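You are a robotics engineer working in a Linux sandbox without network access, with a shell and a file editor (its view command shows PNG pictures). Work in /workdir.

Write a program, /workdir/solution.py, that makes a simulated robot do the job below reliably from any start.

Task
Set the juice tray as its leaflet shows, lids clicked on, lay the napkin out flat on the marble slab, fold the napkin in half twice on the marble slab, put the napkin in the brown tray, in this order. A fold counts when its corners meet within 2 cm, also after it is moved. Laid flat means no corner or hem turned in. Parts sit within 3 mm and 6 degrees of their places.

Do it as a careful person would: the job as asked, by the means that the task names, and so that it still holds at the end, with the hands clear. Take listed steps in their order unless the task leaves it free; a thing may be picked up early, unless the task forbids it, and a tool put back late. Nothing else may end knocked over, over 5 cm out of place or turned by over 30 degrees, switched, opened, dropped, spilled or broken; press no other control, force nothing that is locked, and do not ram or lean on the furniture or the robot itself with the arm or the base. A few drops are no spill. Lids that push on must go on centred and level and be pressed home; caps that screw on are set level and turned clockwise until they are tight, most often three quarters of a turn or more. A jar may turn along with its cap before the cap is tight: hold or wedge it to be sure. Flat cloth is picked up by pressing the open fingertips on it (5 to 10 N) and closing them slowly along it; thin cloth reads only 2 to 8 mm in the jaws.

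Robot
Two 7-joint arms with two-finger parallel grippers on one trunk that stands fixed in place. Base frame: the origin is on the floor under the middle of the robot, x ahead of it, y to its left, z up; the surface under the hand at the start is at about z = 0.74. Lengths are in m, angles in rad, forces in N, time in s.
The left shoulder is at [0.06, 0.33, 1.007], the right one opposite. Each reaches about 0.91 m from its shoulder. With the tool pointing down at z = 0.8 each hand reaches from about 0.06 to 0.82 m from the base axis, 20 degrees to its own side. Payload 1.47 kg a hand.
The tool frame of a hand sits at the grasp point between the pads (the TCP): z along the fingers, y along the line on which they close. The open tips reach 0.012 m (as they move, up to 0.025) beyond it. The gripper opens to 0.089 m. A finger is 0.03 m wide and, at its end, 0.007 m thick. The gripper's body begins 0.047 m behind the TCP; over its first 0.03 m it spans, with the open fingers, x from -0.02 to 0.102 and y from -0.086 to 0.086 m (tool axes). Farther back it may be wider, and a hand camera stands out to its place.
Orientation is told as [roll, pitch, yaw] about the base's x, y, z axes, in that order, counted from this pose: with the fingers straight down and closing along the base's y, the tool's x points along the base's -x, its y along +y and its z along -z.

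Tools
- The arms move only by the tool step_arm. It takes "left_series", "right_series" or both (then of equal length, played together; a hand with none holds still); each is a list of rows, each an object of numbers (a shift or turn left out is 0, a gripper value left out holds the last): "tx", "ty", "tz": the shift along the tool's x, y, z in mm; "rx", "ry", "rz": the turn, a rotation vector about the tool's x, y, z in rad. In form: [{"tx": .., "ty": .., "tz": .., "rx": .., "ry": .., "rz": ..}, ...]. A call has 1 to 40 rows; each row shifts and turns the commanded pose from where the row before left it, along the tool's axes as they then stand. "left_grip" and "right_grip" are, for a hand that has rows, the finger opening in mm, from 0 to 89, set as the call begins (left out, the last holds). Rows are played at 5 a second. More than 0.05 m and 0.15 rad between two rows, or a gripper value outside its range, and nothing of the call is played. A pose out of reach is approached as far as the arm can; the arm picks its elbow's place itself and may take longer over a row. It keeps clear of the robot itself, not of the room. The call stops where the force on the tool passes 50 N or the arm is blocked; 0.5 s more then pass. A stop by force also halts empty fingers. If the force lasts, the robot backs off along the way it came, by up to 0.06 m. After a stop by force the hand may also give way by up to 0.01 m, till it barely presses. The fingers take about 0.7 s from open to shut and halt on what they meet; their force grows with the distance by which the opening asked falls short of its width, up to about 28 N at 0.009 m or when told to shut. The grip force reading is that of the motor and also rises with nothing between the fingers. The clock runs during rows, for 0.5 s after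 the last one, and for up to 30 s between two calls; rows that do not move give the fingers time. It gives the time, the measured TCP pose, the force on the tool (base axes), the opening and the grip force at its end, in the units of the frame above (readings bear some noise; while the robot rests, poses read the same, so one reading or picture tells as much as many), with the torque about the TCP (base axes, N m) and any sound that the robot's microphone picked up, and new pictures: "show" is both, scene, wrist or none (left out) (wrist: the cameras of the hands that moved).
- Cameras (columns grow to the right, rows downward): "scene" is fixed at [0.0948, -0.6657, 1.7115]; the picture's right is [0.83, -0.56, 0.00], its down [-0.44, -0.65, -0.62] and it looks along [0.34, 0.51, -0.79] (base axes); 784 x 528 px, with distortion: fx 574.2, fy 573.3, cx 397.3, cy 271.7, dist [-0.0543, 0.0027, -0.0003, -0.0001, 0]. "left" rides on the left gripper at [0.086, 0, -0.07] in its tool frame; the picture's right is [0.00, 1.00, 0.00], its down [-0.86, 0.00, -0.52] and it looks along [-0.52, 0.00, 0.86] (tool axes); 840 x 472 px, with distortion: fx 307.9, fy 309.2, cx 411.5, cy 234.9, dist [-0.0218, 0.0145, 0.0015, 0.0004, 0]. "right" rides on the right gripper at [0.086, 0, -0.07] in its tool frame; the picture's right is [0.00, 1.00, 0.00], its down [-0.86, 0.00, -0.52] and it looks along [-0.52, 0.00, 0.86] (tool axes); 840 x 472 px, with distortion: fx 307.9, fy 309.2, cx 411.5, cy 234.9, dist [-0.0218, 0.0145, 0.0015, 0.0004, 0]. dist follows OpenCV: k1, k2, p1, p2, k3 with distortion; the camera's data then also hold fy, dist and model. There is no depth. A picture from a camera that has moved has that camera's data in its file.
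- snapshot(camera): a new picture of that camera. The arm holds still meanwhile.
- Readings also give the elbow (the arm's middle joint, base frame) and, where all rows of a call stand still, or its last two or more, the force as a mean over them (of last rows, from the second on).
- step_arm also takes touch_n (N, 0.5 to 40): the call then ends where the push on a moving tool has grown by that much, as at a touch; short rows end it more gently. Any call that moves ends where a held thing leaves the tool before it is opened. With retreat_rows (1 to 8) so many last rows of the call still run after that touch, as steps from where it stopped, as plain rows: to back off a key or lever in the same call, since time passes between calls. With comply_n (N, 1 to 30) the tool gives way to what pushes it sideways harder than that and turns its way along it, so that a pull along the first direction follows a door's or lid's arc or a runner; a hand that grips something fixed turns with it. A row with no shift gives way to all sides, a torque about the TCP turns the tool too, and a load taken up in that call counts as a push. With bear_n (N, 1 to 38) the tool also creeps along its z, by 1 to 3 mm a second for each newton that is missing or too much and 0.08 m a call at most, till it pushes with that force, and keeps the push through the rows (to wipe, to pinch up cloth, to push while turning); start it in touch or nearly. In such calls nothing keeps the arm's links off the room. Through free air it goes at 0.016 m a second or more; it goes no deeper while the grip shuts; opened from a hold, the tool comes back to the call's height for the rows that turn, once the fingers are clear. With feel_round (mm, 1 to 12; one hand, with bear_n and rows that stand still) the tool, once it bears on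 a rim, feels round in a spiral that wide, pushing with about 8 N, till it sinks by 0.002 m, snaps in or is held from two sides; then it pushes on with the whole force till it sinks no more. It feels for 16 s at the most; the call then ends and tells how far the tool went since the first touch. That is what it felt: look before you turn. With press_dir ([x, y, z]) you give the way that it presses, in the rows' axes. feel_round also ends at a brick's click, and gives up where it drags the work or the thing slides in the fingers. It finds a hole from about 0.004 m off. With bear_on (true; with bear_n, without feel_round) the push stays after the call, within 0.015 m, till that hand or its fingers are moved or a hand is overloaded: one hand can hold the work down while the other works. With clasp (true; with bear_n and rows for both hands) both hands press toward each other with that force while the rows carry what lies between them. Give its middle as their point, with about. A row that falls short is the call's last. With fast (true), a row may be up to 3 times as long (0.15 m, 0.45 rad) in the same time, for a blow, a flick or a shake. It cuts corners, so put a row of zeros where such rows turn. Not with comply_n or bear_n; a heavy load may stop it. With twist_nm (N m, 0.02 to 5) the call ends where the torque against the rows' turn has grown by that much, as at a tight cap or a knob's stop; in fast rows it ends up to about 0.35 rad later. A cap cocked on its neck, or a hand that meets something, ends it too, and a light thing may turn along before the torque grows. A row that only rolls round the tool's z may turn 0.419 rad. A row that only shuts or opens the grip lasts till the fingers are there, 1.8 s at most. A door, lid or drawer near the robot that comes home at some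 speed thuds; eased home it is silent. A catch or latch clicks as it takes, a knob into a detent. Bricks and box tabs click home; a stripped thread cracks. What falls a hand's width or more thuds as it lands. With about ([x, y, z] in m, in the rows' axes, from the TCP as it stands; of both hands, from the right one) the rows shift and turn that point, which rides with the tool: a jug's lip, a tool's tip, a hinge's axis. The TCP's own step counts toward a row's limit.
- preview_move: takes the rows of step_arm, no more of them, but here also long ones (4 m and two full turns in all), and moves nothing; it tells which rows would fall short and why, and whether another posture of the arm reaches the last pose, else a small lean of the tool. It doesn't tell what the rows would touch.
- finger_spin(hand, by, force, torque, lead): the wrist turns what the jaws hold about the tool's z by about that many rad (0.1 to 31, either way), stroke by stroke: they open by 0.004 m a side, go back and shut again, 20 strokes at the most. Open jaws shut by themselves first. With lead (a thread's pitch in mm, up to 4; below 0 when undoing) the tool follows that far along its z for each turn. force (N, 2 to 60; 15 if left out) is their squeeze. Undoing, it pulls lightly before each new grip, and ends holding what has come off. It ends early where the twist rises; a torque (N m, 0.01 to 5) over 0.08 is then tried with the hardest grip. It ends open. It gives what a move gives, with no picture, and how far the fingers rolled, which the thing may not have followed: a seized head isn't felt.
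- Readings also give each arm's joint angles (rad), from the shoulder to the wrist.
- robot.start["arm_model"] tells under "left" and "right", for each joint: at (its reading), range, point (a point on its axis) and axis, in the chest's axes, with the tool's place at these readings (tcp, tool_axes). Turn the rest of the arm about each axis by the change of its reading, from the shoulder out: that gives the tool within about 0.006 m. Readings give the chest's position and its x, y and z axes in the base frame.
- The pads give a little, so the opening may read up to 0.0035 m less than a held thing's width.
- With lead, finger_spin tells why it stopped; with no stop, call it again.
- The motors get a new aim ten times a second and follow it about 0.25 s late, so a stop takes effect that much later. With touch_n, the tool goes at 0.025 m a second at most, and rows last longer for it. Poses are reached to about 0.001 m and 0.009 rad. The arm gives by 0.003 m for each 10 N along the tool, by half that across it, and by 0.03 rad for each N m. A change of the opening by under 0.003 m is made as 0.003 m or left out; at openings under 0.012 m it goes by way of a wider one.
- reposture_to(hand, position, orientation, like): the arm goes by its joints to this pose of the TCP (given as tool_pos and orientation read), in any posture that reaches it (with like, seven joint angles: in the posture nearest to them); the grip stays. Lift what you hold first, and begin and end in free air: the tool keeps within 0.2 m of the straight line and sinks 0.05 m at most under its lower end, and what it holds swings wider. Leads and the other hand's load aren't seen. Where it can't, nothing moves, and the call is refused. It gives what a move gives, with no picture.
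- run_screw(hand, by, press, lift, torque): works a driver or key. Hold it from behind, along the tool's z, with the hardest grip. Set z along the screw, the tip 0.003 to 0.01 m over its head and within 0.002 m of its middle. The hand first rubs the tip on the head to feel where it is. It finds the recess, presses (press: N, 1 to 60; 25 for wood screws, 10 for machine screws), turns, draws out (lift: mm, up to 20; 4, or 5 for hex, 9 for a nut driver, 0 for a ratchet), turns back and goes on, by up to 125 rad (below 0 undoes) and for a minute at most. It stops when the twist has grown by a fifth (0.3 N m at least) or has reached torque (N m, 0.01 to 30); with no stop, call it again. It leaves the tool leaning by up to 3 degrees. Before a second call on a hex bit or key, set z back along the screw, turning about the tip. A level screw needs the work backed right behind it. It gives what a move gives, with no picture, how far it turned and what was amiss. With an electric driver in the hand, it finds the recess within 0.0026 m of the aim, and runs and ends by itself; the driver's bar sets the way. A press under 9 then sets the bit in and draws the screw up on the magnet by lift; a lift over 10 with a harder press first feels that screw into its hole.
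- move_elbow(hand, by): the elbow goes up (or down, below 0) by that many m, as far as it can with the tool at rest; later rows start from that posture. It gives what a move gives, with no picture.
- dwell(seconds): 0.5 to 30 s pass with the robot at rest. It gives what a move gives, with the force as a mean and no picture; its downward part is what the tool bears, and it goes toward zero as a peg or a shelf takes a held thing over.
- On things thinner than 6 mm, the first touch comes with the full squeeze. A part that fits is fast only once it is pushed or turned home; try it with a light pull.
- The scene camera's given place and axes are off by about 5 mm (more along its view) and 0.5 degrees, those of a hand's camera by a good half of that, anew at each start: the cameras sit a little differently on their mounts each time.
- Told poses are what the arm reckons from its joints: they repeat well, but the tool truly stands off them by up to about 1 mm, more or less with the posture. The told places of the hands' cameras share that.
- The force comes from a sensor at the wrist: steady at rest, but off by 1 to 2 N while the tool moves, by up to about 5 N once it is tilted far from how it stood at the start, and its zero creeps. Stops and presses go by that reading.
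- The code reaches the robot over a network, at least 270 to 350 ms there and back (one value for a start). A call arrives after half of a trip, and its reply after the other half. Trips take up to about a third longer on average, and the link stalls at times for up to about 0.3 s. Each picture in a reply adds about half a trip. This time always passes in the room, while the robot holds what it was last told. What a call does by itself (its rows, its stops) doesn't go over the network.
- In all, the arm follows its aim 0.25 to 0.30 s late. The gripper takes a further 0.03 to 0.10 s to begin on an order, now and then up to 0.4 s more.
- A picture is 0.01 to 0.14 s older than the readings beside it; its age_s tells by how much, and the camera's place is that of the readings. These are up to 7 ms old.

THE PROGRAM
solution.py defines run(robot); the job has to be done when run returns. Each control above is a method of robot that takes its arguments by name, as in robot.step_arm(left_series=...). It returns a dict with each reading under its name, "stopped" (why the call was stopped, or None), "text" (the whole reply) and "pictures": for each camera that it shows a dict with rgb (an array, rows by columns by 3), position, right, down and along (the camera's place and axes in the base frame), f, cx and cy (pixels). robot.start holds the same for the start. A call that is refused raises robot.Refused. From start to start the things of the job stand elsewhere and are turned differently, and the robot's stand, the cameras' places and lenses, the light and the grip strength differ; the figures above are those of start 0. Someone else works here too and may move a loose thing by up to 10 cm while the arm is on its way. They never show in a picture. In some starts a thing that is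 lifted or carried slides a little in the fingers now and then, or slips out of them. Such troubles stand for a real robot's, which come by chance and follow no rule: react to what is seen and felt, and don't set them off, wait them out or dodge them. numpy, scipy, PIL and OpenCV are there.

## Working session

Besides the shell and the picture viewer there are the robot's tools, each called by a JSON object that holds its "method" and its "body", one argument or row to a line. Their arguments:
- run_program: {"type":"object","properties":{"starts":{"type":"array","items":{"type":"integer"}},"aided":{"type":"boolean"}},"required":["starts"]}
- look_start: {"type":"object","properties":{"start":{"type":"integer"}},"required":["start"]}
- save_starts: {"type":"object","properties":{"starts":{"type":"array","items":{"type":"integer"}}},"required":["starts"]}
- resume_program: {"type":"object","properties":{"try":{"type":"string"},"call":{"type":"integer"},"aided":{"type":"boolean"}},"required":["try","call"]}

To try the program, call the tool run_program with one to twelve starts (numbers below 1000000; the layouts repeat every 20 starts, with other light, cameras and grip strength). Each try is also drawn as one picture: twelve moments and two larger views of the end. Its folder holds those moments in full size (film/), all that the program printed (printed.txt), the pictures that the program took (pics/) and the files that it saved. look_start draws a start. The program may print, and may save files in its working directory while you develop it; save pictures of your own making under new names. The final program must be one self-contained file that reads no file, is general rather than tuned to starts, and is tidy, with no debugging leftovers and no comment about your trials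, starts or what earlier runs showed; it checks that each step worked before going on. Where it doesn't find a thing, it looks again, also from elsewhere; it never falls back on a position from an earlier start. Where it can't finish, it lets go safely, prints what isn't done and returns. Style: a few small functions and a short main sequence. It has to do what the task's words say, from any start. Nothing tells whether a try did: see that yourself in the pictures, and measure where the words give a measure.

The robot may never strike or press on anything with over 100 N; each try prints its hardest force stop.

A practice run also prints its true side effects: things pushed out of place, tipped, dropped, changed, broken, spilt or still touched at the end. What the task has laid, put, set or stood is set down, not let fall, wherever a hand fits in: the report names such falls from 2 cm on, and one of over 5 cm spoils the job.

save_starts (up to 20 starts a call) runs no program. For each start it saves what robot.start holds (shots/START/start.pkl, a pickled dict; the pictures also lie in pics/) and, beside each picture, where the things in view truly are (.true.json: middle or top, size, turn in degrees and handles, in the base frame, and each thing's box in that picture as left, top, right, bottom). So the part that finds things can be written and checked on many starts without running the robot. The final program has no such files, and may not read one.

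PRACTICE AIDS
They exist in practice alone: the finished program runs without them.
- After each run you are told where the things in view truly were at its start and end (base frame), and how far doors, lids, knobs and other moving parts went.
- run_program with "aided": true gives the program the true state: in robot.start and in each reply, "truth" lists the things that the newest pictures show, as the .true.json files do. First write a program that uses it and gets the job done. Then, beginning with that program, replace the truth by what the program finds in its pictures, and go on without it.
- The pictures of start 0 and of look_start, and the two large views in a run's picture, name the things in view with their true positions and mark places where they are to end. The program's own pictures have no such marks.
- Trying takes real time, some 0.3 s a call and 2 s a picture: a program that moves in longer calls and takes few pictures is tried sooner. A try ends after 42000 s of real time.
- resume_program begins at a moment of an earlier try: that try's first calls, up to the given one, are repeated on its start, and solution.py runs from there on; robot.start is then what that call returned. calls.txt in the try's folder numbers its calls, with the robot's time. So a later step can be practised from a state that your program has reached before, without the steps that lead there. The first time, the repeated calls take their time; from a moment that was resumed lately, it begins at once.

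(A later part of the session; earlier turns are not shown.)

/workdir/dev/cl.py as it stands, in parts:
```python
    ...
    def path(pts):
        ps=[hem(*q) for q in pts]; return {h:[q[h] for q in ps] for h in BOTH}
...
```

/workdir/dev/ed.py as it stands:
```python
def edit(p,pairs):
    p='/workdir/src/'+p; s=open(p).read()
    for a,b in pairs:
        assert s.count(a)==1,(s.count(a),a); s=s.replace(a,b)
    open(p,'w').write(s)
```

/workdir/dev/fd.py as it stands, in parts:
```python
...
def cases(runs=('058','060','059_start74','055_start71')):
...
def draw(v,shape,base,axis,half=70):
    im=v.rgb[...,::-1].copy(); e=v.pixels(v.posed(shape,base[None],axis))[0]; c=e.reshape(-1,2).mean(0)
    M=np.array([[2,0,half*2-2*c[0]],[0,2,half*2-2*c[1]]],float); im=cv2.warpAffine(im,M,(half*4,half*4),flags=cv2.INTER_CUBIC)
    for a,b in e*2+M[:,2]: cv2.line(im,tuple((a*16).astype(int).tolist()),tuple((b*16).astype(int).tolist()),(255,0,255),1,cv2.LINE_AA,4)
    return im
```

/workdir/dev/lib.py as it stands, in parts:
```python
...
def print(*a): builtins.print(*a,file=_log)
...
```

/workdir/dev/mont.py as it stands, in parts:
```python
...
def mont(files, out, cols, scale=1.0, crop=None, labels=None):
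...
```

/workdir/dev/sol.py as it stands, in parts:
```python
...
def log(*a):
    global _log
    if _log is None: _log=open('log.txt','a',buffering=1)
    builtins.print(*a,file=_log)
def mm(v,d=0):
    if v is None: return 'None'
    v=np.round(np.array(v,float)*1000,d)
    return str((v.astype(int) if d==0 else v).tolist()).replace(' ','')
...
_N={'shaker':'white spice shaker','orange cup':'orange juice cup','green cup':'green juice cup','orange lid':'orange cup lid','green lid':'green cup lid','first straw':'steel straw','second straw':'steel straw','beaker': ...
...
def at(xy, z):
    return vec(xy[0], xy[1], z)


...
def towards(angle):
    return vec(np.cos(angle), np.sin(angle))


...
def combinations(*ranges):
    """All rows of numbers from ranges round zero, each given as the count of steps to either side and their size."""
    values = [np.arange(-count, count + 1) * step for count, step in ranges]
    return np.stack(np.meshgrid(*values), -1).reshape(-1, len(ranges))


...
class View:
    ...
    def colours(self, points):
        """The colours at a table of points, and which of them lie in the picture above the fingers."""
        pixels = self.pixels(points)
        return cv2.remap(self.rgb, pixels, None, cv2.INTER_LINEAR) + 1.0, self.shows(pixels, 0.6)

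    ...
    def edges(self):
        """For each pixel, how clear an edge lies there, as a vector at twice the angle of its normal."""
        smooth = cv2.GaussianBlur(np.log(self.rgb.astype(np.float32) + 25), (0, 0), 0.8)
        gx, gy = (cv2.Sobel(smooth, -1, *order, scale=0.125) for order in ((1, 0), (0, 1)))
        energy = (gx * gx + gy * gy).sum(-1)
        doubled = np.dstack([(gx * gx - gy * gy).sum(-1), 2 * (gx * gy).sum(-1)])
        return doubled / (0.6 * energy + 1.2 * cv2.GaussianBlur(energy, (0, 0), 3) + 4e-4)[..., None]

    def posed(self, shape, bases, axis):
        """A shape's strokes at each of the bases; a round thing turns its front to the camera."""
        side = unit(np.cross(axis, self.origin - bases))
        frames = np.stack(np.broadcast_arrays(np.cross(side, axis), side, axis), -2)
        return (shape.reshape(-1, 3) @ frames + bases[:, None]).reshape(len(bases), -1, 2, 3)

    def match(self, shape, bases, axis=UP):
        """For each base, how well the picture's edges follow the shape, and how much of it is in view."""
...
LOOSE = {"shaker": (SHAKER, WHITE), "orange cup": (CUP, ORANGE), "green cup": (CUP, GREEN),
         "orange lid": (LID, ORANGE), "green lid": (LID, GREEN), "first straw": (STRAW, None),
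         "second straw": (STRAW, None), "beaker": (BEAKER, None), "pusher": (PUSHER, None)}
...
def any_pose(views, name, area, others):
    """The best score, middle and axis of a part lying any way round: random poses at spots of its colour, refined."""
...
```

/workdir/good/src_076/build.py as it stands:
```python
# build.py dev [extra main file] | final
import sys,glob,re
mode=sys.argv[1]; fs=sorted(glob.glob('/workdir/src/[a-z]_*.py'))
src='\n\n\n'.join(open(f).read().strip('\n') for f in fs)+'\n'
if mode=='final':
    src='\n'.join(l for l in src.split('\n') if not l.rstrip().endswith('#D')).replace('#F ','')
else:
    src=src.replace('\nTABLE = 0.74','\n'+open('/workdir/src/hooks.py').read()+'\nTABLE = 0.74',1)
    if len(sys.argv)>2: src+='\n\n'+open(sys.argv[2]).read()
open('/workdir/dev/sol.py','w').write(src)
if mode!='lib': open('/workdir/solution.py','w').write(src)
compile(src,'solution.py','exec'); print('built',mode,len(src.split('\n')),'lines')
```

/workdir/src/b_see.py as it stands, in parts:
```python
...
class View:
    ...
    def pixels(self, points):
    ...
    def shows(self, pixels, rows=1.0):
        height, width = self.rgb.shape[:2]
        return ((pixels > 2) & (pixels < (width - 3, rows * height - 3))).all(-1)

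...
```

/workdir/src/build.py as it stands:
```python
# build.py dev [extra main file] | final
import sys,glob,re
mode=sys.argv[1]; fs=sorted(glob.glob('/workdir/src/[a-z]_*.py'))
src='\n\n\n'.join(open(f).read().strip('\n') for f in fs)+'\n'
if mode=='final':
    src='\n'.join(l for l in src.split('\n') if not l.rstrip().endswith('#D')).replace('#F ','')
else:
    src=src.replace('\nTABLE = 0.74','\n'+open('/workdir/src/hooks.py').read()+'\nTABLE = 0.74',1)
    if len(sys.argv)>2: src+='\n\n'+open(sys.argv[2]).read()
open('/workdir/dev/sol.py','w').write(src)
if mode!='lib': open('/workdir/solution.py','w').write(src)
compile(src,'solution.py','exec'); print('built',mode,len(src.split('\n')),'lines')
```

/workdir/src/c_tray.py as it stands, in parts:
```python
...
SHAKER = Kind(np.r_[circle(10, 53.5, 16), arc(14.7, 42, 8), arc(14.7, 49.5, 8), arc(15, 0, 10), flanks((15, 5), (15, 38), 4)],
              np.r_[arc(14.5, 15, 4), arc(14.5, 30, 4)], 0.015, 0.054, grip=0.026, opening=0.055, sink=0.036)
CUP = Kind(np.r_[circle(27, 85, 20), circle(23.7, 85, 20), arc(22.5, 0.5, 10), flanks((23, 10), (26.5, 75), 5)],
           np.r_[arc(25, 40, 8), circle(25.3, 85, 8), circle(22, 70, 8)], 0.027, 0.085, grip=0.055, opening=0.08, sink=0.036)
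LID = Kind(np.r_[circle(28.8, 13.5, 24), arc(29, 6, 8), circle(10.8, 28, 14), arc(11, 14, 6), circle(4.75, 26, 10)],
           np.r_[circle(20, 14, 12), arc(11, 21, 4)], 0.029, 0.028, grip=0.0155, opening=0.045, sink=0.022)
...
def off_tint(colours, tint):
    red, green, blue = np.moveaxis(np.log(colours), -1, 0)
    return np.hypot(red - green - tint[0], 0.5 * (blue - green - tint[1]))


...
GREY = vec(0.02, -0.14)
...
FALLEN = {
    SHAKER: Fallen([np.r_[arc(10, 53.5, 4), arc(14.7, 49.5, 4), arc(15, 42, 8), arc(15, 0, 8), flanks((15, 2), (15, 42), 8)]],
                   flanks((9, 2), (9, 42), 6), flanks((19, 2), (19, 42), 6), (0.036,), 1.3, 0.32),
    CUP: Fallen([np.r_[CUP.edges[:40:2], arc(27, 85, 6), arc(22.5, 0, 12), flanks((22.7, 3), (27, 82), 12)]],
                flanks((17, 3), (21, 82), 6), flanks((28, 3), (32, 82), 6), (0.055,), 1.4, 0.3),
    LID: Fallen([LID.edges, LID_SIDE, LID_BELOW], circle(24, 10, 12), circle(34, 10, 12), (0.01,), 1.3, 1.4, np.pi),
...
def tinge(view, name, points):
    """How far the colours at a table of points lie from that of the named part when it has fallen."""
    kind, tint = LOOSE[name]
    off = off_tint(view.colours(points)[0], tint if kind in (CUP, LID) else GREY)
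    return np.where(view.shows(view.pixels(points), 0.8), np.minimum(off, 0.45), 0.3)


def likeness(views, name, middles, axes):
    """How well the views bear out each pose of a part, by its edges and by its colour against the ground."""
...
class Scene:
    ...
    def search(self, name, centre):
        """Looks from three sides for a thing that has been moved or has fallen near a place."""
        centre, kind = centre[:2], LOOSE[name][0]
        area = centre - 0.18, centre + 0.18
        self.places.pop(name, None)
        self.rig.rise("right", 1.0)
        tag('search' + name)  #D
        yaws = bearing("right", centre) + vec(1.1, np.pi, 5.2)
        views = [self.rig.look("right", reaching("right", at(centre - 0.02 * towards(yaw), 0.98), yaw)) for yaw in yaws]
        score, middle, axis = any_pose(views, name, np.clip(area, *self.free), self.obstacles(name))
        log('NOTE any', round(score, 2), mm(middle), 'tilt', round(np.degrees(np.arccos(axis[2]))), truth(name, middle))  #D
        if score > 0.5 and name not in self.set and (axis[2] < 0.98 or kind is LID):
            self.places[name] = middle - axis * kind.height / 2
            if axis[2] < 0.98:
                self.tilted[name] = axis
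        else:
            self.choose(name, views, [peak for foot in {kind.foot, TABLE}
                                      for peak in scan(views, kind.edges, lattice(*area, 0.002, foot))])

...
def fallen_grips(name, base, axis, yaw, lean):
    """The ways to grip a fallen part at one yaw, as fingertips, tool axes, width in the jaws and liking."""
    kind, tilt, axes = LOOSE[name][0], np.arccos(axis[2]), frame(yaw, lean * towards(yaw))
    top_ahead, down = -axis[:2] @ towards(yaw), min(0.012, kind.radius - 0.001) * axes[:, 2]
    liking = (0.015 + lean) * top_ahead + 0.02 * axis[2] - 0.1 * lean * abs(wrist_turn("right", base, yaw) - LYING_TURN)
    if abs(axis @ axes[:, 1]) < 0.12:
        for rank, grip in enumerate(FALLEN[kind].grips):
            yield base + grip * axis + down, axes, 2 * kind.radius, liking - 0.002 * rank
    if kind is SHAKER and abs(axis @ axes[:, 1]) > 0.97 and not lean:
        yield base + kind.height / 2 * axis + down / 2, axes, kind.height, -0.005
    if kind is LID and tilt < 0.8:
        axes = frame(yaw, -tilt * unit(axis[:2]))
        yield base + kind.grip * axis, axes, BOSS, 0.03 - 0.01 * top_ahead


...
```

```bash
cd /workdir && cat src/a_core.py src/b_see.py
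```

```text
"""Sets the juice tray, then lays the napkin flat, folds it twice and puts it in the tray."""
from dataclasses import dataclass
from functools import cached_property

import cv2
import numpy as np
from scipy import ndimage
from scipy.optimize import least_squares
from scipy.spatial.transform import Rotation

TABLE = 0.74
TIP = 0.025                       # nearly shut fingertips beyond the TCP
OPEN = 0.089
SHOULDER = {"left": np.array([0.06, 0.33]), "right": np.array([0.06, -0.33])}
FINGERS_DOWN = np.diag([-1.0, 1.0, -1.0])
UP = np.array([0.0, 0.0, 1.0])


class Trouble(Exception):
    """A step that could not be done."""


class Slipped(Exception):
    """The fingers have lost what they should hold."""


# ---------------------------------------------------------------- geometry

def vec(*values):
    return np.array(values, float)


def at(xy, z):
    return vec(xy[0], xy[1], z)


def unit(v):
    return v / (np.linalg.norm(v, axis=-1, keepdims=True) + 1e-12)


def apart(a, b):
    return np.linalg.norm((a - b)[..., :2], axis=-1)


def heading(v):
    return np.arctan2(v[1], v[0])


def towards(angle):
    return vec(np.cos(angle), np.sin(angle))


def wrapped(angle):
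    return heading(towards(angle))


def turned(rotvec):
    return Rotation.from_rotvec(rotvec).as_matrix()


def turn_between(first, second):
    return Rotation.from_matrix(first.T @ second).as_rotvec()


def frame(yaw, lean=(0, 0)):
    """Tool axes for a yaw, with the fingers leaning along the level vector lean (rad)."""
    return turned([lean[1], -lean[0], 0]) @ turned(yaw * UP) @ FINGERS_DOWN


def yaw_and_lean(axes):
    lean = unit(axes[:2, 2]) * np.arctan2(np.linalg.norm(axes[:2, 2]), -axes[2, 2])
    return heading(-(turned([-lean[1], lean[0], 0]) @ axes)[:, 0]), lean


def bearing(hand, position):
    return heading(position[:2] - SHOULDER[hand])


def wrist_turn(hand, position, yaw):
    """The yaw counted from the arm's own direction; the wrist cannot pass through 0."""
    return (yaw - bearing(hand, position)) % (2 * np.pi)


def tipped(tip, axes):
    """The pose that puts the fingertips at tip."""
    return tip - TIP * axes[:, 2], axes


def reaching(hand, tip, yaw, lean=(0, 0)):
    """The pose that puts the fingertips at tip, leaning out or in as far as the arm needs."""
    out = unit(tip[:2] - SHOULDER[hand])
    for extra in sorted(np.arange(-0.5, 1.0, 0.025), key=abs):
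        axes = frame(yaw, np.array(lean) + extra * out)
        wrist = tip - 0.289 * axes[:, 2] - at(SHOULDER[hand], 1.007)
        if np.linalg.norm(wrist) < 0.69 and np.linalg.norm(wrist[:2]) > 0.232:
            break
    return tipped(tip, axes)


def lattice(low, high, step, z):
    """Points of a level rectangle; rows run along x and columns along y."""
    x, y = np.meshgrid(np.arange(low[0], high[0], step), np.arange(low[1], high[1], step), indexing="ij")
    return np.stack([x, y, np.full_like(x, z)], -1)


def combinations(*ranges):
    """All rows of numbers from ranges round zero, each given as the count of steps to either side and their size."""
    values = [np.arange(-count, count + 1) * step for count, step in ranges]
    return np.stack(np.meshgrid(*values), -1).reshape(-1, len(ranges))


def lookup(points, pixels):
    """The points of a lattice at pixels (column, row) of a picture drawn on it."""
    return points[0, 0] + np.asarray(pixels, float) @ (np.array([points[0, 1], points[1, 0]]) - points[0, 0])


# ---------------------------------------------------------------- the robot

class Rig:
    """Keeps the commanded pose of both hands, and how their cameras are mounted."""

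    def __init__(self, robot):
        self.robot, self.state, self.snaps = robot, robot.start, 0
        self.aim = {hand: self.pose(hand) for hand in SHOULDER}
        self.mount = {}

    def pose(self, hand):
        axes = Rotation.from_euler("xyz", self.state[hand + "_orientation"]).as_matrix() @ FINGERS_DOWN
        return np.array(self.state[hand + "_tool_pos"]), axes

    def width(self, hand):
        return self.state[hand + "_grip_width"]

    def force(self, hand):
        return np.array(self.state[hand + "_force"])

    def rows(self, paths, step):
        """Cuts the hands' ways into rows of equal number."""
        rows = {hand: [] for hand in paths}
        now = {hand: self.aim[hand] for hand in paths}
        for goals in zip(*paths.values()):
            legs = {hand: (position - now[hand][0], turn_between(now[hand][1], axes))
                    for hand, (position, axes) in zip(paths, goals)}
            count = 1 + int(max(max(np.linalg.norm(shift) / step, np.linalg.norm(turn) / 0.14)
                                for shift, turn in legs.values()))
            for hand, (shift, turn) in legs.items():
                for i in range(count):
                    values = np.r_[1000 * shift @ now[hand][1] @ turned(turn * i / count), turn] / count
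                    rows[hand].append(dict(zip(("tx", "ty", "tz", "rx", "ry", "rz"), values.tolist())))
            now = dict(zip(paths, goals))
        return rows

    def move(self, paths, grip=None, step=0.045, hold=0, **options):
        """Leads hands through lists of (position, axes); tells whether they got to the end."""
        rows = {hand: series + [{"tx": 0.0}] * hold for hand, series in self.rows(paths, step).items()}
        grips = {} if grip is None else {hand + "_grip": 1000 * float(min(grip, OPEN)) for hand in paths}
        for first in range(0, len(next(iter(rows.values()))), 40):
            series = {hand + "_series": rows[hand][first:first + 40] for hand in paths}
            self.state = self.robot.step_arm(**series, **grips, **options)
            self.snaps += "snap" in str(self.state.get("heard"))
            cut = self.state["stopped"] or any("out of reach" in key for key in self.state)
            if cut:
                break
        for hand, path in paths.items():
            self.track(hand, *path[-1], cut, "bear_n" in options)
        return not cut

    def track(self, hand, position, axes, cut, crept):
        """Draws the aim toward the readings: wholly after a stop, gently in free air, not under load."""
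        shift, turn = self.pose(hand)[0] - position, turn_between(axes, self.pose(hand)[1])
        free = np.linalg.norm(self.force(hand)) < 4
        follow = 1 if cut or crept or free and np.linalg.norm(shift) > 0.003 else 0.3 * free
        swing = 1 if cut or free and np.linalg.norm(turn) > 0.02 else 0.3 * free
        self.aim[hand] = position + follow * shift, axes @ turned(swing * turn)

    def shift(self, hands, by=(0, 0, 0), **options):
        return self.move({hand: [(self.aim[hand][0] + by, self.aim[hand][1])] for hand in hands}, **options)

    def rise(self, hand, z, **options):
        return self.shift([hand], max(z - self.aim[hand][0][2], 0) * UP, **options)

    def go(self, hand, pose, **options):
        """Goes straight to a pose, turning the wrist the way round that its joint allows."""
        ends = []
        for position, axes in (self.aim[hand], pose):
            yaw, lean = yaw_and_lean(axes)
            ends.append(np.r_[position, wrist_turn(hand, position, yaw), lean])
        way = [(p[:3], frame(bearing(hand, p) + p[3], p[4:])) for p in np.linspace(*ends, 5)[1:]]
        return self.move({hand: way}, **options)

    def reposture(self, hand, position, turn):
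        """Goes by the joints to an upright pose, with the elbow up and the wrist not flipped."""
        yaw = wrapped(bearing(hand, position) + turn)
        side, out = np.sign(SHOULDER[hand][1]), 3.5 * (apart(position[:2], SHOULDER[hand]) - 0.47)
        like = vec(-side * bearing(hand, position), out, 0, 1.9 - out, 0, 1.25, side * (turn - np.pi))
        try:
            self.state = self.robot.reposture_to(hand=hand, position=position.tolist(),
                                                 orientation=[0, 0, float(yaw)], like=like.tolist())
            self.aim[hand] = self.pose(hand) if self.state["stopped"] else (position, frame(yaw))
        except self.robot.Refused:
            self.go(hand, (position, frame(yaw)))

    def park(self, hand):
        self.rise(hand, 0.98)
        self.reposture(hand, at(SHOULDER[hand] * (1, 1.6) + (0.27, 0), 1.02), np.pi)

    def look(self, hand, pose=None):
        if pose is not None:
            self.go(hand, pose)
        picture, (position, axes) = self.robot.snapshot(camera=hand)["pictures"][hand], self.pose(hand)
        told = np.transpose([picture["right"], picture["down"], picture["along"]])
        self.mount.setdefault(hand, np.r_[(picture["position"] - position) @ axes, turn_between(axes, told)])
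        return View(picture, (position, axes), self.mount[hand])
# ---------------------------------------------------------------- seeing

class View:
    """A hand camera's picture, with the tool's pose and the camera's mount on it (place, rotation vector)."""

    def __init__(self, picture, pose, mount):
        self.picture, self.pose, self.rgb = picture, pose, picture["rgb"]
        self.origin, self.axes = pose[0] + pose[1] @ mount[:3], pose[1] @ turned(mount[3:])
        self.lens = np.array([[picture["f"], 0, picture["cx"]], [0, picture["fy"], picture["cy"]], [0, 0, 1]])
        self.dist = np.array(picture["dist"], float)

    def pixels(self, points):
        x, y, depth = np.moveaxis((points - self.origin) @ self.axes, -1, 0).astype(np.float32)
        x, y = x / np.maximum(depth, 1e-3), y / np.maximum(depth, 1e-3)
        k1, k2, p1, p2, k3 = self.dist.tolist()
        (fx, _, cx), (_, fy, cy) = self.lens[:2].tolist()
        r2 = np.minimum(x * x + y * y, 4)
        gain = 1 + r2 * (k1 + r2 * (k2 + r2 * k3)) + 2 * p1 * y + 2 * p2 * x
        return np.stack([(x * gain + p2 * r2) * fx + cx, (y * gain + p1 * r2) * fy + cy], -1)

    def shows(self, pixels, rows=1.0):
        height, width = self.rgb.shape[:2]
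        return ((pixels > 2) & (pixels < (width - 3, rows * height - 3))).all(-1)

    def on_table(self, pixels):
        flat = cv2.undistortPoints(np.array(pixels, float).reshape(-1, 1, 2), self.lens, self.dist)[:, 0]
        rays = np.c_[flat, np.ones(len(flat))] @ self.axes.T
        return self.origin[:2] + rays[:, :2] * ((TABLE - self.origin[2]) / rays[:, 2:])

    def colours(self, points):
        """The colours at a table of points, and which of them lie in the picture above the fingers."""
        pixels = self.pixels(points)
        return cv2.remap(self.rgb, pixels, None, cv2.INTER_LINEAR) + 1.0, self.shows(pixels, 0.6)

    @cached_property
    def edges(self):
        """For each pixel, how clear an edge lies there, as a vector at twice the angle of its normal."""
        smooth = cv2.GaussianBlur(np.log(self.rgb.astype(np.float32) + 25), (0, 0), 0.8)
        gx, gy = (cv2.Sobel(smooth, -1, *order, scale=0.125) for order in ((1, 0), (0, 1)))
        energy = (gx * gx + gy * gy).sum(-1)
        doubled = np.dstack([(gx * gx - gy * gy).sum(-1), 2 * (gx * gy).sum(-1)])
        return doubled / (0.6 * energy + 1.2 * cv2.GaussianBlur(energy, (0, 0), 3) + 4e-4)[..., None]

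    def posed(self, shape, bases, axis):
        """A shape's strokes at each of the bases; a round thing turns its front to the camera."""
        side = unit(np.cross(axis, self.origin - bases))
        frames = np.stack(np.broadcast_arrays(np.cross(side, axis), side, axis), -2)
        return (shape.reshape(-1, 3) @ frames + bases[:, None]).reshape(len(bases), -1, 2, 3)

    def match(self, shape, bases, axis=UP):
        """For each base, how well the picture's edges follow the shape, and how much of it is in view."""
        ends = self.pixels(self.posed(shape, bases, axis))
        middle, run = (ends[:, :, 0] + ends[:, :, 1]) / 2, ends[:, :, 1] - ends[:, :, 0]
        edge, x, y = cv2.remap(self.edges, middle, None, cv2.INTER_LINEAR), run[..., 0], run[..., 1]
        along = (edge[..., 0] * (y * y - x * x) - edge[..., 1] * 2 * x * y) / (x * x + y * y + 1e-6)
        return along.mean(1), self.shows(middle).mean(1)


def line(start, end, count):
    """Short strokes, as pairs of points, spread from start to end."""
    knots = np.linspace(start, end, count + 1)
    return np.stack([0.6 * knots[:-1] + 0.4 * knots[1:], 0.4 * knots[:-1] + 0.6 * knots[1:]], 1)


def wound(strokes):
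    """Strokes in m from strokes given as radius (mm), height (mm) and angle from the front."""
    radius, height, angle = np.moveaxis(strokes, -1, 0)
    return np.stack([radius * np.cos(angle), radius * np.sin(angle), height], -1) / 1000


def circle(radius, height, count, span=np.pi):
    return wound(line((radius, height, -span), (radius, height, span), count))


def arc(radius, height, count):
    return circle(radius, height, count, 1.25)


def flanks(low, high, count):
    return np.concatenate([wound(line((*low, angle), (*high, angle), count)) for angle in (-1.45, 1.45)])


def scan(views, shape, points):
    """The points of a lattice where a shape fits the views best, each with its score, the best first."""
    total = seen = 0
    for view in views:
        fit, shown = np.array([view.match(shape, row) for row in points]).swapaxes(0, 1)
        total, seen = total + ndimage.maximum_filter(fit, 3), seen + shown
    total = ndimage.gaussian_filter(total / np.maximum(seen, min(len(views), 2)), 0.6)
    peaks = total == ndimage.maximum_filter(total, 15)
    return sorted(zip(total[peaks], points[peaks]), key=lambda peak: -peak[0])[:8]


def refine(views, shape, base, reach, axis=UP):
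    """The best fit of a shape within reach of base, and its score."""
    for half, step in ((reach, 0.0007), (0.001, 0.0002)):
        points = lattice(base - half, base + half, step, base[2]).reshape(-1, 3)
        fit, seen = np.sum([view.match(shape, points, axis) for view in views], 0)
        scores = fit / np.maximum(seen, 1)
        base = points[scores.argmax()]
    return base, scores.max()


def veins(view, points):
    """The marble's pattern seen from straight above, and where it is seen."""
    top, seen = view.colours(points)
    steep = apart(points, view.origin) < 1.15 * (view.origin[2] - TABLE)
    pale = (top.min(-1) > 0.72 * top.max(-1)) & (top.mean(-1) > 50) & seen & steep
    grey = np.log(top.mean(-1))
    pattern = cv2.GaussianBlur(grey, (0, 0), 1.3) - cv2.GaussianBlur(grey, (0, 0), 6)
    return np.clip(128 + 900 * pattern, 0, 255).astype(np.uint8), ndimage.binary_erosion(pale, iterations=14)


def same_spots(views, points):
    """Spots of the marble that two views share: the views' numbers and the pixels in each."""
    maps = [veins(view, points) for view in views]
    for i, j in zip(*np.triu_indices(len(views), 1)):
        (first, seen), (second, also) = maps[i], maps[j]
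        spots = cv2.goodFeaturesToTrack(first, 120, 0.03, 9, mask=(seen & also).astype(np.uint8), blockSize=11)
        if spots is not None:
            found = cv2.calcOpticalFlowPyrLK(first, second, spots, None, winSize=(31, 31), maxLevel=2)[0]
            back = cv2.calcOpticalFlowPyrLK(second, first, found, None, winSize=(31, 31), maxLevel=2)[0]
            good = np.linalg.norm(back - spots, axis=-1) < 0.5
            if good.any():
                yield i, j, views[i].pixels(lookup(points, spots[good])), views[j].pixels(lookup(points, found[good]))


def remounted(views, mount):
    return [View(view.picture, view.pose, mount) for view in views]


def fit_mount(views, told, centre):
    """The camera's mount, near the told one, that makes its views of the marble agree."""
    def misfit(fix, pairs):
        tried = remounted(views, told + fix)
        gaps = [(tried[i].on_table(a) - tried[j].on_table(b)).ravel() for i, j, a, b in pairs]
        return 1000 * np.concatenate(gaps + [fix * np.repeat([0.08, 0.05], 3)] * 100)

    fix, points = np.zeros(6), lattice(centre - 0.22, centre + 0.22, 0.001, TABLE)
    for _ in range(3):
        pairs = list(same_spots(remounted(views, told + fix), points))
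        fix = least_squares(misfit, fix, args=(pairs,), loss="soft_l1", f_scale=0.4, x_scale=0.003).x
    log('   mount', mm(fix, 1), 'n', sum(len(p[2]) for p in pairs), 'res', round(np.median(np.abs(misfit(fix, pairs))), 2), 'MOUNT', (told + fix).round(5).tolist())  #D
    return told + fix


def calibrate(rig, hand, centre):
    """Corrects a hand's camera by turning it over the marble; gives the corrected views."""
    rig.reposture(hand, at(centre, 1.0), 2.1)
    rig.shift([hand], grip=OPEN)
    tag('marble')  #D
    views = [rig.look(hand, (at(centre, z), frame(bearing(hand, centre) + turn)))
             for z, turn in ((1.0, 2.1), (1.0, 4.2), (0.92, 5.2), (0.92, 3.1), (0.92, 1.0))]
    rig.mount[hand] = fit_mount(views, rig.mount[hand], centre)
    rig.park(hand)
    return remounted(views, rig.mount[hand])


def mosaic(views, points):
    """The median colour that the views show at the points of a lattice; grey where none shows them."""
    colours, seen = (np.array(each) for each in zip(*[view.colours(points) for view in views]))
    return np.ma.median(np.ma.array(colours, mask=np.repeat(~seen[..., None], 3, -1)), 0).filled(np.nan)


def find_slab(rig):
    """Corrects both hand cameras and gives the middle of the marble: a pale square amid yellow wood."""
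    for centre in (vec(0.42, 0.17), vec(0.38, 0.06), vec(0.34, 0.24)):
        views = calibrate(rig, "left", centre) + calibrate(rig, "right", centre)
        score, middle = pale_square(views, centre)
        log('   slab', round(score, 2), mm(middle))  #D
        if score > 0.3:
            return middle
    raise Trouble("the marble slab was not found")


def pale_square(views, centre):
    points = lattice(centre - 0.36, centre + 0.38, 0.002, TABLE)
    top = mosaic(views, points)
    pale = np.nan_to_num(np.clip((np.log(top[..., 2] / top[..., 0]) + 0.35) / 0.25, -1, 1))
    inside = np.maximum(*np.meshgrid(abs(np.arange(-90, 91)) - 82.5, abs(np.arange(-92, 93)) - 85, indexing="ij"))
    border = -np.sign(inside) * (abs(inside) < 7)
    fit = cv2.filter2D(pale, -1, border / abs(border).sum(), borderType=cv2.BORDER_CONSTANT)
    return fit.max(), points.reshape(-1, 3)[fit.argmax(), :2]
```

```bash
cd /workdir/dev && cat ed.py; cat fd.py; ls ../runs/077_start103 | grep -i search; ls ../runs/077_start114 | grep -i search; grep -h "NOTE\|SLAB" ../runs/077_start103/log.txt ../runs/077_start114/log.txt | cut -c1-220 | head -50; sed -n 1,98p ../src/hooks.py
```

```text
def edit(p,pairs):
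    p='/workdir/src/'+p; s=open(p).read()
    for a,b in pairs:
        assert s.count(a)==1,(s.count(a),a); s=s.replace(a,b)
    open(p,'w').write(s)
# dataset of fallen parts: (label, name, views, centre, truths)
from n1 import *
import re
NAMES={n.replace(' ',''):n for n in LOOSE}
def views_of(d,fs):
    L=open(d+'/log.txt').read(); vs=[]
    for fn in fs:
        p=loadpic(fn); M=re.findall(r'MOUNT (\[.*?\])',L)
        if M: vs.append(sol.View(p,(np.array(p['tool'][0]),Rotation.from_euler('xyz',p['tool'][1]).as_matrix()@FINGERS_DOWN),np.array(eval(M[1]))))
        else: vs.append(View(p,np.array(eval(re.findall(r'mount (\[.*?\])',L)[1]))/1000))
    return vs
def cases(runs=('058','060','059_start74','055_start71')):
    for run in runs:
      for d in sorted(glob.glob(f'/workdir/runs/{run}*')):
        fs=sorted(glob.glob(d+'/*_r_fell*.pkl')+glob.glob(d+'/*_r_search*.pkl'))
        for i in range(0,len(fs),3):
            name=NAMES[re.search(r'(?:fell|search)(\w+)\.pkl',fs[i])[1]]; vs=views_of(d,fs[i:i+3])
            th={}
            for v in vs:
                for n in {t['name'] for t in v.picture['truth'] or []}: th[n]=[t for t in v.picture['truth'] if t['name']==n]
            c=np.mean([v.origin[:2] for v in vs],0)
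            yield d.split('/')[-1].replace('_start','_')+' '+name,name,vs,c,th
def draw(v,shape,base,axis,half=70):
    im=v.rgb[...,::-1].copy(); e=v.pixels(v.posed(shape,base[None],axis))[0]; c=e.reshape(-1,2).mean(0)
    M=np.array([[2,0,half*2-2*c[0]],[0,2,half*2-2*c[1]]],float); im=cv2.warpAffine(im,M,(half*4,half*4),flags=cv2.INTER_CUBIC)
    for a,b in e*2+M[:,2]: cv2.line(im,tuple((a*16).astype(int).tolist()),tuple((b*16).astype(int).tolist()),(255,0,255),1,cv2.LINE_AA,4)
    return im
p019_r_searchshaker.pkl
p020_r_searchshaker.pkl
p021_r_searchshaker.pkl
p023_r_searchshaker.pkl
p024_r_searchshaker.pkl
p025_r_searchshaker.pkl
p039_r_searchshaker.pkl
p040_r_searchshaker.pkl
p041_r_searchshaker.pkl
p050_r_searchshaker.pkl
p051_r_searchshaker.pkl
p052_r_searchshaker.pkl
p076_r_searchorangelid.pkl
p077_r_searchorangelid.pkl
p078_r_searchorangelid.pkl
p088_r_searchgreenlid.pkl
p089_r_searchgreenlid.pkl
p090_r_searchgreenlid.pkl
p098_r_searchgreenlid.pkl
p099_r_searchgreenlid.pkl
p100_r_searchgreenlid.pkl
p102_r_searchgreenlid.pkl
p103_r_searchgreenlid.pkl
p104_r_searchgreenlid.pkl
p109_r_searchgreenlid.pkl
p110_r_searchgreenlid.pkl
p111_r_searchgreenlid.pkl
p124_r_searchgreenlid.pkl
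p125_r_searchgreenlid.pkl
p126_r_searchgreenlid.pkl
p135_r_searchgreenlid.pkl
p136_r_searchgreenlid.pkl
p137_r_searchgreenlid.pkl
p018_r_searchshaker.pkl
p019_r_searchshaker.pkl
p020_r_searchshaker.pkl
p022_r_searchshaker.pkl
p023_r_searchshaker.pkl
p024_r_searchshaker.pkl
p033_r_searchshaker.pkl
p034_r_searchshaker.pkl
p035_r_searchshaker.pkl
p045_r_searchshaker.pkl
p046_r_searchshaker.pkl
p047_r_searchshaker.pkl
p080_r_searchfirststraw.pkl
p081_r_searchfirststraw.pkl
p082_r_searchfirststraw.pkl
SLAB [412,226]
NOTE any 0.84 [439,-241,768] tilt 110 true[439,-240,768] t111
NOTE fallen grip [1,-1,5] w 30 lean 0
NOTE put swing -0.34 [-1,0,-11] [-0.3  0.1  0. ] [230,-108,1109] [ 0.9  1.  -0.   1.   0.3  1.4  0.7]
NOTE fallen grip [-2,0,2] w 0 lean 0.5
NOTE lost
NOTE any 0.31 [277,364,761] tilt 47 true[343,217,756] t90
NOTE any 0.23 [205,-226,754] tilt 75 true[343,217,756] t90
NOTE any 0.36 [595,-379,758] tilt 155 true[343,217,756] t90
NOTE EXC shaker , in pick /     base, yaw = scene.locate(name, lambda place: scene.best_yaw(name, place)) /                 ~~~~~~~~~~~~^^^^^^^^^^^^^^^^^^^^^^^^^^^^^^^^^^^^^^^^^^^^^^^^^ /   File "solution.py", line 740, 
NOTE any 0.85 [424,-240,843] tilt 16 true[424,-240,844] t16
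NOTE fallen grip [-1,1,0] w 22 lean 0
NOTE put swing -0.0 [0,0,-13] [0.2 0.1 0.5] [192,-122,1174] [ 1.   0.8 -0.   1.4  0.   0.9 -1.2]
NOTE any 0.16 [558,-240,837] tilt 3 true[385,-466,765] t180
NOTE any 0.08 [277,-408,753] tilt 95 true[385,-466,765] t180
NOTE any 0.07 [313,-423,801] tilt 147 true[385,-466,765] t180
NOTE any 0.13 [310,-424,804] tilt 140 true[385,-439,973] t180
NOTE any 0.14 [543,-241,843] tilt 138 true[524,-280,974] t180
NOTE any 0.2 [560,-242,839] tilt 14 true[567,-200,974] t180
NOTE EXC green lid n pick /     base, yaw = scene.locate(name, lambda place: scene.best_yaw(name, place)) /                 ~~~~~~~~~~~~^^^^^^^^^^^^^^^^^^^^^^^^^^^^^^^^^^^^^^^^^^^^^^^^^ /   File "solution.py", line 740, 
SLAB [364,274]
NOTE any 0.76 [321,-335,762] tilt 179 true[322,-335,767] t0
NOTE fallen grip [0,0,-2] w 29 lean 0
NOTE put swing -0.35 [-2,-4,-13] [ 0.   0.1 -0.3] [222,-82,1038] [ 0.9  1.3  0.4  0.5 -0.2  1.6  0.6]
NOTE fallen grip [1,0,1] w 29 lean 0.5
NOTE put swing 0.74 [0,0,-8] [ 0.1  0.5 -0.1] [248,-157,1160] [ 0.7  0.9  0.3  1.5  0.8  0.8 -2. ]
NOTE any 0.38 [502,341,754] tilt 39 true[359,260,756] t90
NOTE any 0.34 [212,257,754] tilt 143 true[359,260,756] t90
NOTE any 0.34 [521,116,757] tilt 175 true[359,260,756] t90
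NOTE EXC shaker , in pick /     base, yaw = scene.locate(name, lambda place: scene.best_yaw(name, place)) /                 ~~~~~~~~~~~~^^^^^^^^^^^^^^^^^^^^^^^^^^^^^^^^^^^^^^^^^^^^^^^^^ /   File "solution.py", line 740, 
NOTE any 0.27 [614,-193,790] tilt 85 true[457,-261,813] t0
# dev hooks, pasted before the sources in a dev build
import sys; sys.path.insert(0,'/workdir/dev')
import time, os, pickle, builtins, traceback
np.set_printoptions(precision=3,suppress=True,linewidth=200,legacy='1.25')
_log=None
def log(*a):
    global _log
    if _log is None: _log=open('log.txt','a',buffering=1)
    builtins.print(*a,file=_log)
def mm(v,d=0):
    if v is None: return 'None'
    v=np.round(np.array(v,float)*1000,d)
    return str((v.astype(int) if d==0 else v).tolist()).replace(' ','')
def variant(t):
    k=0
    while True:
        try: os.mkdir(f'/tmp/var_{t}_{k}'); log('VARIANT',k); return k
        except FileExistsError: k+=1
SPY=None
class Spy:
    def __init__(s,robot):
        s.r=robot; s.start=robot.start; s.Refused=robot.Refused; s.n=0; s.t0=time.time(); s.truth={}; s.keep(robot.start); s.tag=''; s.last=robot.start; s.np=0; s.all=open('calls.log','a',buffering=1)
    def keep(s,st):
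        if st.get('truth'):
            for n in {t['name'] for t in st['truth']}: s.truth[n]=[t for t in st['truth'] if t['name']==n]
    def __getattr__(s,name):
        f=getattr(s.r,name)
        def call(**kw):
            try: st=f(**kw)
            except s.Refused as e: log('REFUSED',name,str(e)[:200]); raise
            s.n+=1; s.keep(st)
            if name!='snapshot': s.last=st
            if name=='snapshot':
                s.np+=1; p=st['pictures'][kw['camera']]; fn=f"p{s.np:03d}_{kw['camera'][0]}_{s.tag}"
                pickle.dump({**p,'rgb':cv2.imencode('.jpg',p['rgb'][...,::-1],[1,97])[1],'truth':st.get('truth'),'keys':list(st),'tool':(lambda q:(q[kw['camera']+'_tool_pos'],q[kw['camera']+'_orientation']))({**s.last,**st})},open(fn+'.pkl','wb'))
                builtins.print(f'[{s.n}] pic',fn,file=s.all)
            elif 'time' in st:
                hs=[h for h in ('left','right') if h+'_series' in kw or kw.get('hand')==h]
                o=f"[{s.n}] t={st['time']:.0f} "+(name+' ' if name!='step_arm' else '')+' '.join(f"{k}={v}" for k,v in kw.items() if not k.endswith('_series') and not k.endswith('_grip') and k not in('like','position','orientation','hand'))
                for h in hs:
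                    j=st[h+'_joint angles']
                    o+=f" |{h[0]} {mm(st[h+'_tool_pos'])} F{np.round(st[h+'_force'],1).tolist()} w{st[h+'_grip_width']*1000:.1f} g{st[h+'_grasp_force']:.0f}"+(f" FLIP{np.round(j,1).tolist()}" if j[5]<0.1 or abs(j[4])>1.5 or abs(j[2])>2.5 else '')
                ex={k:v for k,v in st.items() if k not in ('text','truth','pictures','time','stopped') and not k.startswith(('left_','right_','chest','left joints','right joints','stopped in'))}
                o+=f" {(st['stopped'] or '')[:130]} {str(ex)[:160] if ex else ''} W{time.time()-s.t0:.0f}"
                builtins.print(o,file=s.all)
                ex.pop('stops so far',0)
                if (ex and ex!={'heard':'snap'}) or (st['stopped'] and 'touch_n' not in kw): log(o)
            return st
        return call
def spy_on(robot):
    global SPY
    SPY=Spy(robot); return SPY
def tag(t):
    if SPY: SPY.tag=t.replace(' ','')
_N={'shaker':'white spice shaker','orange cup':'orange juice cup','green cup':'green juice cup','orange lid':'orange cup lid','green lid':'green cup lid','first straw':'steel straw','second straw':'steel straw','beaker':'black pulp beaker','pusher':'green pusher'}
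def _t(name,near):
    ts=SPY.truth.get(_N.get(name,name),[]) if SPY else []
    if not ts: return None
    return ts[0] if near is None else min(ts,key=lambda t:np.linalg.norm(np.array(t['centre'][:2])-near[:2]))
def err(name,base):
    t=_t(name,base); return '' if t is None or base is None else 'err'+mm(base[:2]-t['centre'][:2])
def truth(name,near=None):
    t=_t(name,near); return '' if t is None else f"true{mm(t.get('centre',t.get('top')))} t{t.get('tilt','')}"
OFFSET={}
def offset(name): return OFFSET.pop(name,0)
def hold_state(rig,hs): return ' '.join(f"{h[0]}:w{rig.width(h)*1000:.1f},g{rig.state[h+'_grasp_force']:.0f}" for h in hs)
def tskew(c):
    c=c[:,:2]; m=c-c.mean(0); c=c[[int(np.argmax(m@w)) for w in((1,-1),(-1,-1),(-1,1),(1,1))]]
    return f'D{(apart(c[3],c[1])-apart(c[0],c[2]))*1000:.0f}'
def nap():
    t=SPY.truth.get('napkin') if SPY else None
    if not t: return ''
    c=np.array(t[0]['own_corners']); d=lambda i,j:np.linalg.norm(c[i]-c[j])
    g=sorted([d(0,1),d(1,2),d(2,3),d(3,0),d(0,2),d(1,3)])
    return f"open {t[0]['lies_open']} top {mm(t[0]['top_z']-0.74)} "+(f"gaps {mm(g[:2])}" if g[1]<0.06 and g[5]>0.15 else f"gap {mm(g[5])}" if g[5]<=0.15 else tskew(c))
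def show(s): log(f'  [{SPY.n}] SHEET p{SPY.np}',SPY.tag,'mid',mm(s.middle),'size',mm(s.size),'ang',round(s.angle,2),'area',round(s.share,3),"sides",mm(s.sides()),'|',nap(),f'd{s.skew()*1000:.0f}' if s.share>0.85 else '')
V={'rounds':12,'depth':0.032,'open':0.038,'shake':1,'release':1}
def in_truth(h):
    p,ax=h.rig.pose('right'); t=_t(h.name,p)
    if t is None: return ''
    b,a=h.in_tool(h.seating); c=b+h.kind.height/2*a
    return f"cerr{mm(c-(np.array(t['centre'])-p)@ax)} t{t.get('tilt')}"
FAULTS={}
def inject(rig,h,pose):
    """dev faults: FAULTS[name]=[(leg, kind, size)]"""
    h.leg=getattr(h,'leg',-1)+1; f=FAULTS.get(h.name)
    if not f or f[0][0]!=h.leg: return
    _,k,v=f.pop(0); log('   FAULT',k,v); w=rig.width('right'); p,ax=rig.aim['right']
    if k=='fall':
        q=p+v[0]*(pose[0]-p); rig.go('right',(q,ax@turned(v[0]*turn_between(ax,pose[1]))),step=0.025); q,a2=rig.aim['right']
        rig.go('right',(q+0.02*UP,frame(yaw_and_lean(a2)[0],v[1]*towards(bearing('right',q)+v[2])))); rig.shift(['right'],grip=w+0.025,hold=3); rig.shift(['right'],0.04*UP); rig.go('right',(q+0.06*UP,a2)); rig.shift(['right'],grip=0,hold=2); raise Slipped
    if k=='drop':
        rig.go('right',(p+v*(pose[0]-p),ax@turned(v*turn_between(ax,pose[1]))),step=0.025); rig.shift(['right'],grip=w+0.02,hold=1); rig.shift(['right'],0.03*UP); rig.shift(['right'],grip=0,hold=2); raise Slipped
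    rig.shift(['right'],grip=w+0.008,hold=1)
    if k=='slide': rig.shift(['right'],v*UP)
    if k=='pitch': a2=ax@turned((0,v,0)); rig.move({'right':[(p+(ax-a2)[:,2]*PADS,a2)]})
    rig.shift(['right'],grip=0,hold=2); rig.shift(['right'],0.01*UP)
    if k=='pitch': rig.move({'right':[(p+0.015*UP,ax)]})
```

```bash
cd /workdir && python - <<'E'
import sys; sys.path.insert(0,'dev')
from ed import edit
edit('c_tray.py',[("if score > 0.5 and name not in self.set and (axis[2] < 0.98 or kind is LID):","if score > 0.5 and name not in self.set and (abs(axis[2]) < 0.98 or kind is LID):"),
("min(0.012, kind.radius - 0.001) * axes[:, 2]","min(0.012, kind.radius + 0.002) * axes[:, 2]")])
E
python src/build.py lib; cd dev; cat > wb.py <<'E'
from fd import *
ims=[];ls=[]
for label,name,vs,c,th in cases(('077_start103','077_start114')):
    if name!='shaker': continue
    kind=SHAKER; t=th.get(sol._N[name]); 
    if not t: print(label,'no truth'); continue
    t=t[0]; m=np.array(t['centre']); tl=np.radians(t['tilt'])
    A=np.array([at(np.sin(tl)*towards(h),np.cos(tl)) for h in np.arange(0,6.283,0.02)]); O=combinations((2,0.001),(2,0.001),(1,0.001))
    M=(m+O[:,None]+0*A).reshape(-1,3); AA=np.tile(A,(len(O),1)); e=likeness(vs,name,M,AA); b=e.argmax(); m,a=M[b],AA[b]
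    base=m-a*kind.height/2; o=''
    for v in vs:
        col=np.log(v.colours(v.posed(FALLEN[kind].on,base[None],a)[:,:,0])[0][0]); o+=str(np.round(np.median(col[:,[0,2]]-col[:,1:2],0),2))+'%.2f '%np.median(col[:,1])
        col=np.log(v.colours(v.posed(FALLEN[kind].beside,base[None],a)[:,:,0])[0][0]); o+=str(np.round(np.median(col[:,[0,2]]-col[:,1:2],0),2))+'%.2f '%np.median(col[:,1])+' e%.2f | '%v.match(FALLEN[kind].edges[0],base[None],a)[0][0]
        ims.append(draw(v,FALLEN[kind].edges[0][:1],base,a,60)); ls.append(label[2:])
    print(label,mm(c),mm(m),e[b].round(2),o)
mont(ims,'m1.png',6,1.0,labels=ls)
E
python wb.py
```

```text
built lib 1534 lines
077_103 shaker [466,-316] [439,-241,768] 0.79 [-0.04 -0.05]5.39 [ 0.24 -0.31]3.40  e0.70 | [-0.03 -0.09]5.17 [ 0.24 -0.23]3.20  e0.73 | [ 0.   -0.07]5.37 [ 0.26 -0.27]3.65  e0.63 | 
077_103 shaker [395,207] [344,217,755] 0.5 [-0.02 -0.12]5.05 [-0.02 -0.12]4.77  e0.52 | [-0.03 -0.13]5.02 [-0.06 -0.14]4.51  e0.59 | [-0.02 -0.09]5.22 [-0.06 -0.1 ]4.66  e0.54 | 
077_103 shaker [224,-136] [341,218,755] 0.24 [-0.01 -0.09]5.23 [-0.03 -0.09]4.71  e0.46 | [0. 0.]0.00 [0. 0.]0.00  e0.00 | [-0.01 -0.09]5.24 [-0.02 -0.08]4.79  e0.45 | 
077_103 shaker [546,-390] [341,215,755] 0.07 [-0.01 -0.09]5.02 [-0.03 -0.09]4.88  e0.31 | [-0.02 -0.1 ]5.18 [-0.02 -0.08]4.77  e0.39 | [0. 0.]0.00 [0. 0.]0.00  e0.00 | 
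077_114 shaker [313,-286] [321,-335,768] 0.69 [-0.01 -0.09]5.14 [ 0.23 -0.48]4.71  e0.68 | [ 0.02 -0.23]4.75 [ 0.23 -0.44]4.64  e0.58 | [ 0.14 -0.29]4.52 [ 0.22 -0.41]4.41  e0.48 | 
077_114 shaker [382,231] [358,259,755] 0.5 [-0.01 -0.14]5.05 [ 0.01 -0.13]4.93  e0.59 | [-0.   -0.14]5.21 [ 0.01 -0.15]4.82  e0.46 | [-0.  -0.1]5.31 [ 0.01 -0.1 ]4.88  e0.60 | 
077_114 shaker [219,120] [357,258,755] 0.19 [ 0.01 -0.12]5.17 [ 0.02 -0.12]4.86  e0.40 | [0. 0.]0.00 [0. 0.]0.00  e0.00 | [ 0.02 -0.09]3.92 [ 0.02 -0.11]4.79  e0.37 | 
077_114 shaker [600,70] [358,260,756] 0.22 [-0.03 -0.07]4.98 [ 0.01 -0.13]4.97  e0.39 | [-0.  -0.1]4.92 [ 0.   -0.15]4.59  e0.54 | [0. 0.]0.00 [0. 0.]0.00  e0.00 | 
```

```bash
cd /workdir && cp -r src /tmp/src_pre && cd dev && cat > wb2.py <<'E'
from fd import *
import time
from multiprocessing import Pool
R={sol._N[n]:LOOSE[n][0] for n in LOOSE}
C=[]
for label,name,vs,c,th in cases(('058','060','059_start74','055_start71','061','068','069','07[0-5]','077')):
    if name=='shaker': C.append((label,name,vs,c,th))
def one(i):
    label,name,vs,c,th=C[i]
    others=[(np.array(t['centre']),R[n].radius,t['centre'][2]+R[n].height/2) for n in th if n in R and n!=sol._N[name] for t in th[n]]
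    sx=th['marble slab'][0]['top'][0] if 'marble slab' in th else 0.465
    s,m,a=any_pose(vs,name,(c-0.18,np.minimum(c+0.18,(sx+0.24,9))),others)
    ts=th.get(sol._N[name]); t=ts[0] if ts else None
    inside=t is not None and (abs(np.array(t['centre'][:2])-c)<0.17).all()
    return f"{label[:8]} {s:.2f} tilt {np.degrees(np.arccos(a[2])):.0f} "+('none' if t is None else f"true {t.get('tilt')} err {np.linalg.norm(m-t['centre'])*1000:.0f} {'' if inside else 'OUT'}")
if __name__=='__main__':
    with Pool(int(os.environ.get('NP',4))) as p: print('\n'.join(p.map(one,range(len(C)))))
E
nproc; time OMP_NUM_THREADS=1 OPENBLAS_NUM_THREADS=1 python wb2.py > /tmp/wb_before.txt; cat /tmp/wb_before.txt
```

```text
2Traceback (most recent call last):
  File "/workdir/dev/wb2.py", line 6, in <module>
    for label,name,vs,c,th in cases(('058','060','059_start74','055_start71','061','068','069','07[0-5]','077')):
                              ~~~~~^^^^^^^^^^^^^^^^^^^^^^^^^^^^^^^^^^^^^^^^^^^^^^^^^^^^^^^^^^^^^^^^^^^^^^^^^^^^^
  File "/workdir/dev/fd.py", line 17, in cases
    name=NAMES[re.search(r'(?:fell|search)(\w+)\.pkl',fs[i])[1]]; vs=views_of(d,fs[i:i+3])
                                                                     ~~~~~~~~^^^^^^^^^^^^^
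  File "/workdir/dev/fd.py", line 10, in views_of
    else: vs.append(View(p,np.array(eval(re.findall(r'mount (\[.*?\])',L)[1]))/1000))
                                         ~~~~~~~~~~~~~~~~~~~~~~~~~~~~~~~~^^^
IndexError: list index out of range

real	0m2.648s
user	0m1.835s
sys	0m0.173s
```

```bash
cd /workdir/dev && sed -i "s/'068','069','07\[0-5\]',/'068',/; s/'NP',4/'NP',2/" wb2.py && time OMP_NUM_THREADS=1 OPENBLAS_NUM_THREADS=1 python wb2.py > /tmp/wb_before.txt; cat /tmp/wb_before.txt
```

```text
058_1 sh 0.47 tilt 144 true 90 err 801 
058_2 sh 0.53 tilt 84 true 85 err 4 
058_3 sh 0.80 tilt 84 true 82 err 3 
058_7 sh 0.93 tilt 0 none
059_74 s 0.90 tilt 90 true 90 err 3 
061_84 s 1.05 tilt 90 true 90 err 1 
061_85 s 0.78 tilt 90 true 90 err 1 
061_85 s 0.84 tilt 90 true 90 err 2 
061_89 s 0.80 tilt 87 true 90 err 1 
061_89 s 0.86 tilt 89 true 90 err 1 
068_116  0.87 tilt 89 true 90 err 1 
068_116  0.85 tilt 91 true 90 err 1 
068_116  0.84 tilt 91 true 90 err 2 
068_116  0.85 tilt 91 true 90 err 2 
068_116  0.84 tilt 90 true 90 err 2 
068_116  0.81 tilt 90 true 90 err 1 
068_116  0.84 tilt 91 true 90 err 2 
068_116  0.85 tilt 90 true 90 err 2 
068_117  0.78 tilt 90 true 90 err 2 
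068_119  0.76 tilt 1 true 0 err 2 
068_123  0.66 tilt 179 true 0 err 4 
077_101  0.90 tilt 90 true 90 err 1 
077_101  0.95 tilt 90 true 90 err 1 
077_101  0.36 tilt 46 true 0 err 207 
077_103  0.82 tilt 110 true 111 err 1 
077_103  0.29 tilt 133 true 90 err 167 
077_103  0.24 tilt 76 true 90 err 464 OUT
077_103  0.54 tilt 139 true 90 err 671 OUT
077_111  0.79 tilt 1 true 0 err 2 
077_114  0.76 tilt 179 true 0 err 5 
077_114  0.38 tilt 140 true 90 err 168 
077_114  0.33 tilt 143 true 90 err 146 
077_114  0.35 tilt 175 true 90 err 217 OUT
077_125  0.91 tilt 91 true 90 err 0 
real	1m4.478s
user	1m49.074s
sys	0m4.280s
```

```bash
cd /workdir && python - <<'E'
import sys; sys.path.insert(0,'dev')
from ed import edit
edit('b_see.py',[('''    def posed(self, shape, bases, axis):''','''    @cached_property
    def dullness(self):
        """For each pixel, how far it falls short of standing out bright from its surroundings."""
        grey = np.log(self.rgb.mean(-1, dtype=np.float32) + 5)
        return np.clip(cv2.GaussianBlur(grey, (0, 0), 25) - grey + 0.15, 0, 0.3)

    def posed(self, shape, bases, axis):''')])
edit('c_tray.py',[('''    kind, tint = LOOSE[name]
    off = off_tint(view.colours(points)[0], tint if kind in (CUP, LID) else GREY)
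    return np.where(view.shows(view.pixels(points), 0.8), np.minimum(off, 0.45), 0.3)''','''    (kind, tint), pixels = LOOSE[name], view.pixels(points)
    off = off_tint(view.colours(points)[0], tint if kind in (CUP, LID) else GREY)
    if kind is SHAKER:
        off += 0.5 * cv2.remap(view.dullness, pixels, None, cv2.INTER_LINEAR)
    return np.where(view.shows(pixels, 0.8), np.minimum(off, 0.45), 0.3)''')])
E
python src/build.py lib; cd dev; time OMP_NUM_THREADS=1 OPENBLAS_NUM_THREADS=1 python wb2.py > /tmp/wb_after.txt; paste /tmp/wb_before.txt /tmp/wb_after.txt | column -t -s$'\t'
```

```text
built lib 1542 lines
real	1m7.090s
user	1m52.534s
sys	0m4.644s
bash: column: command not found
```

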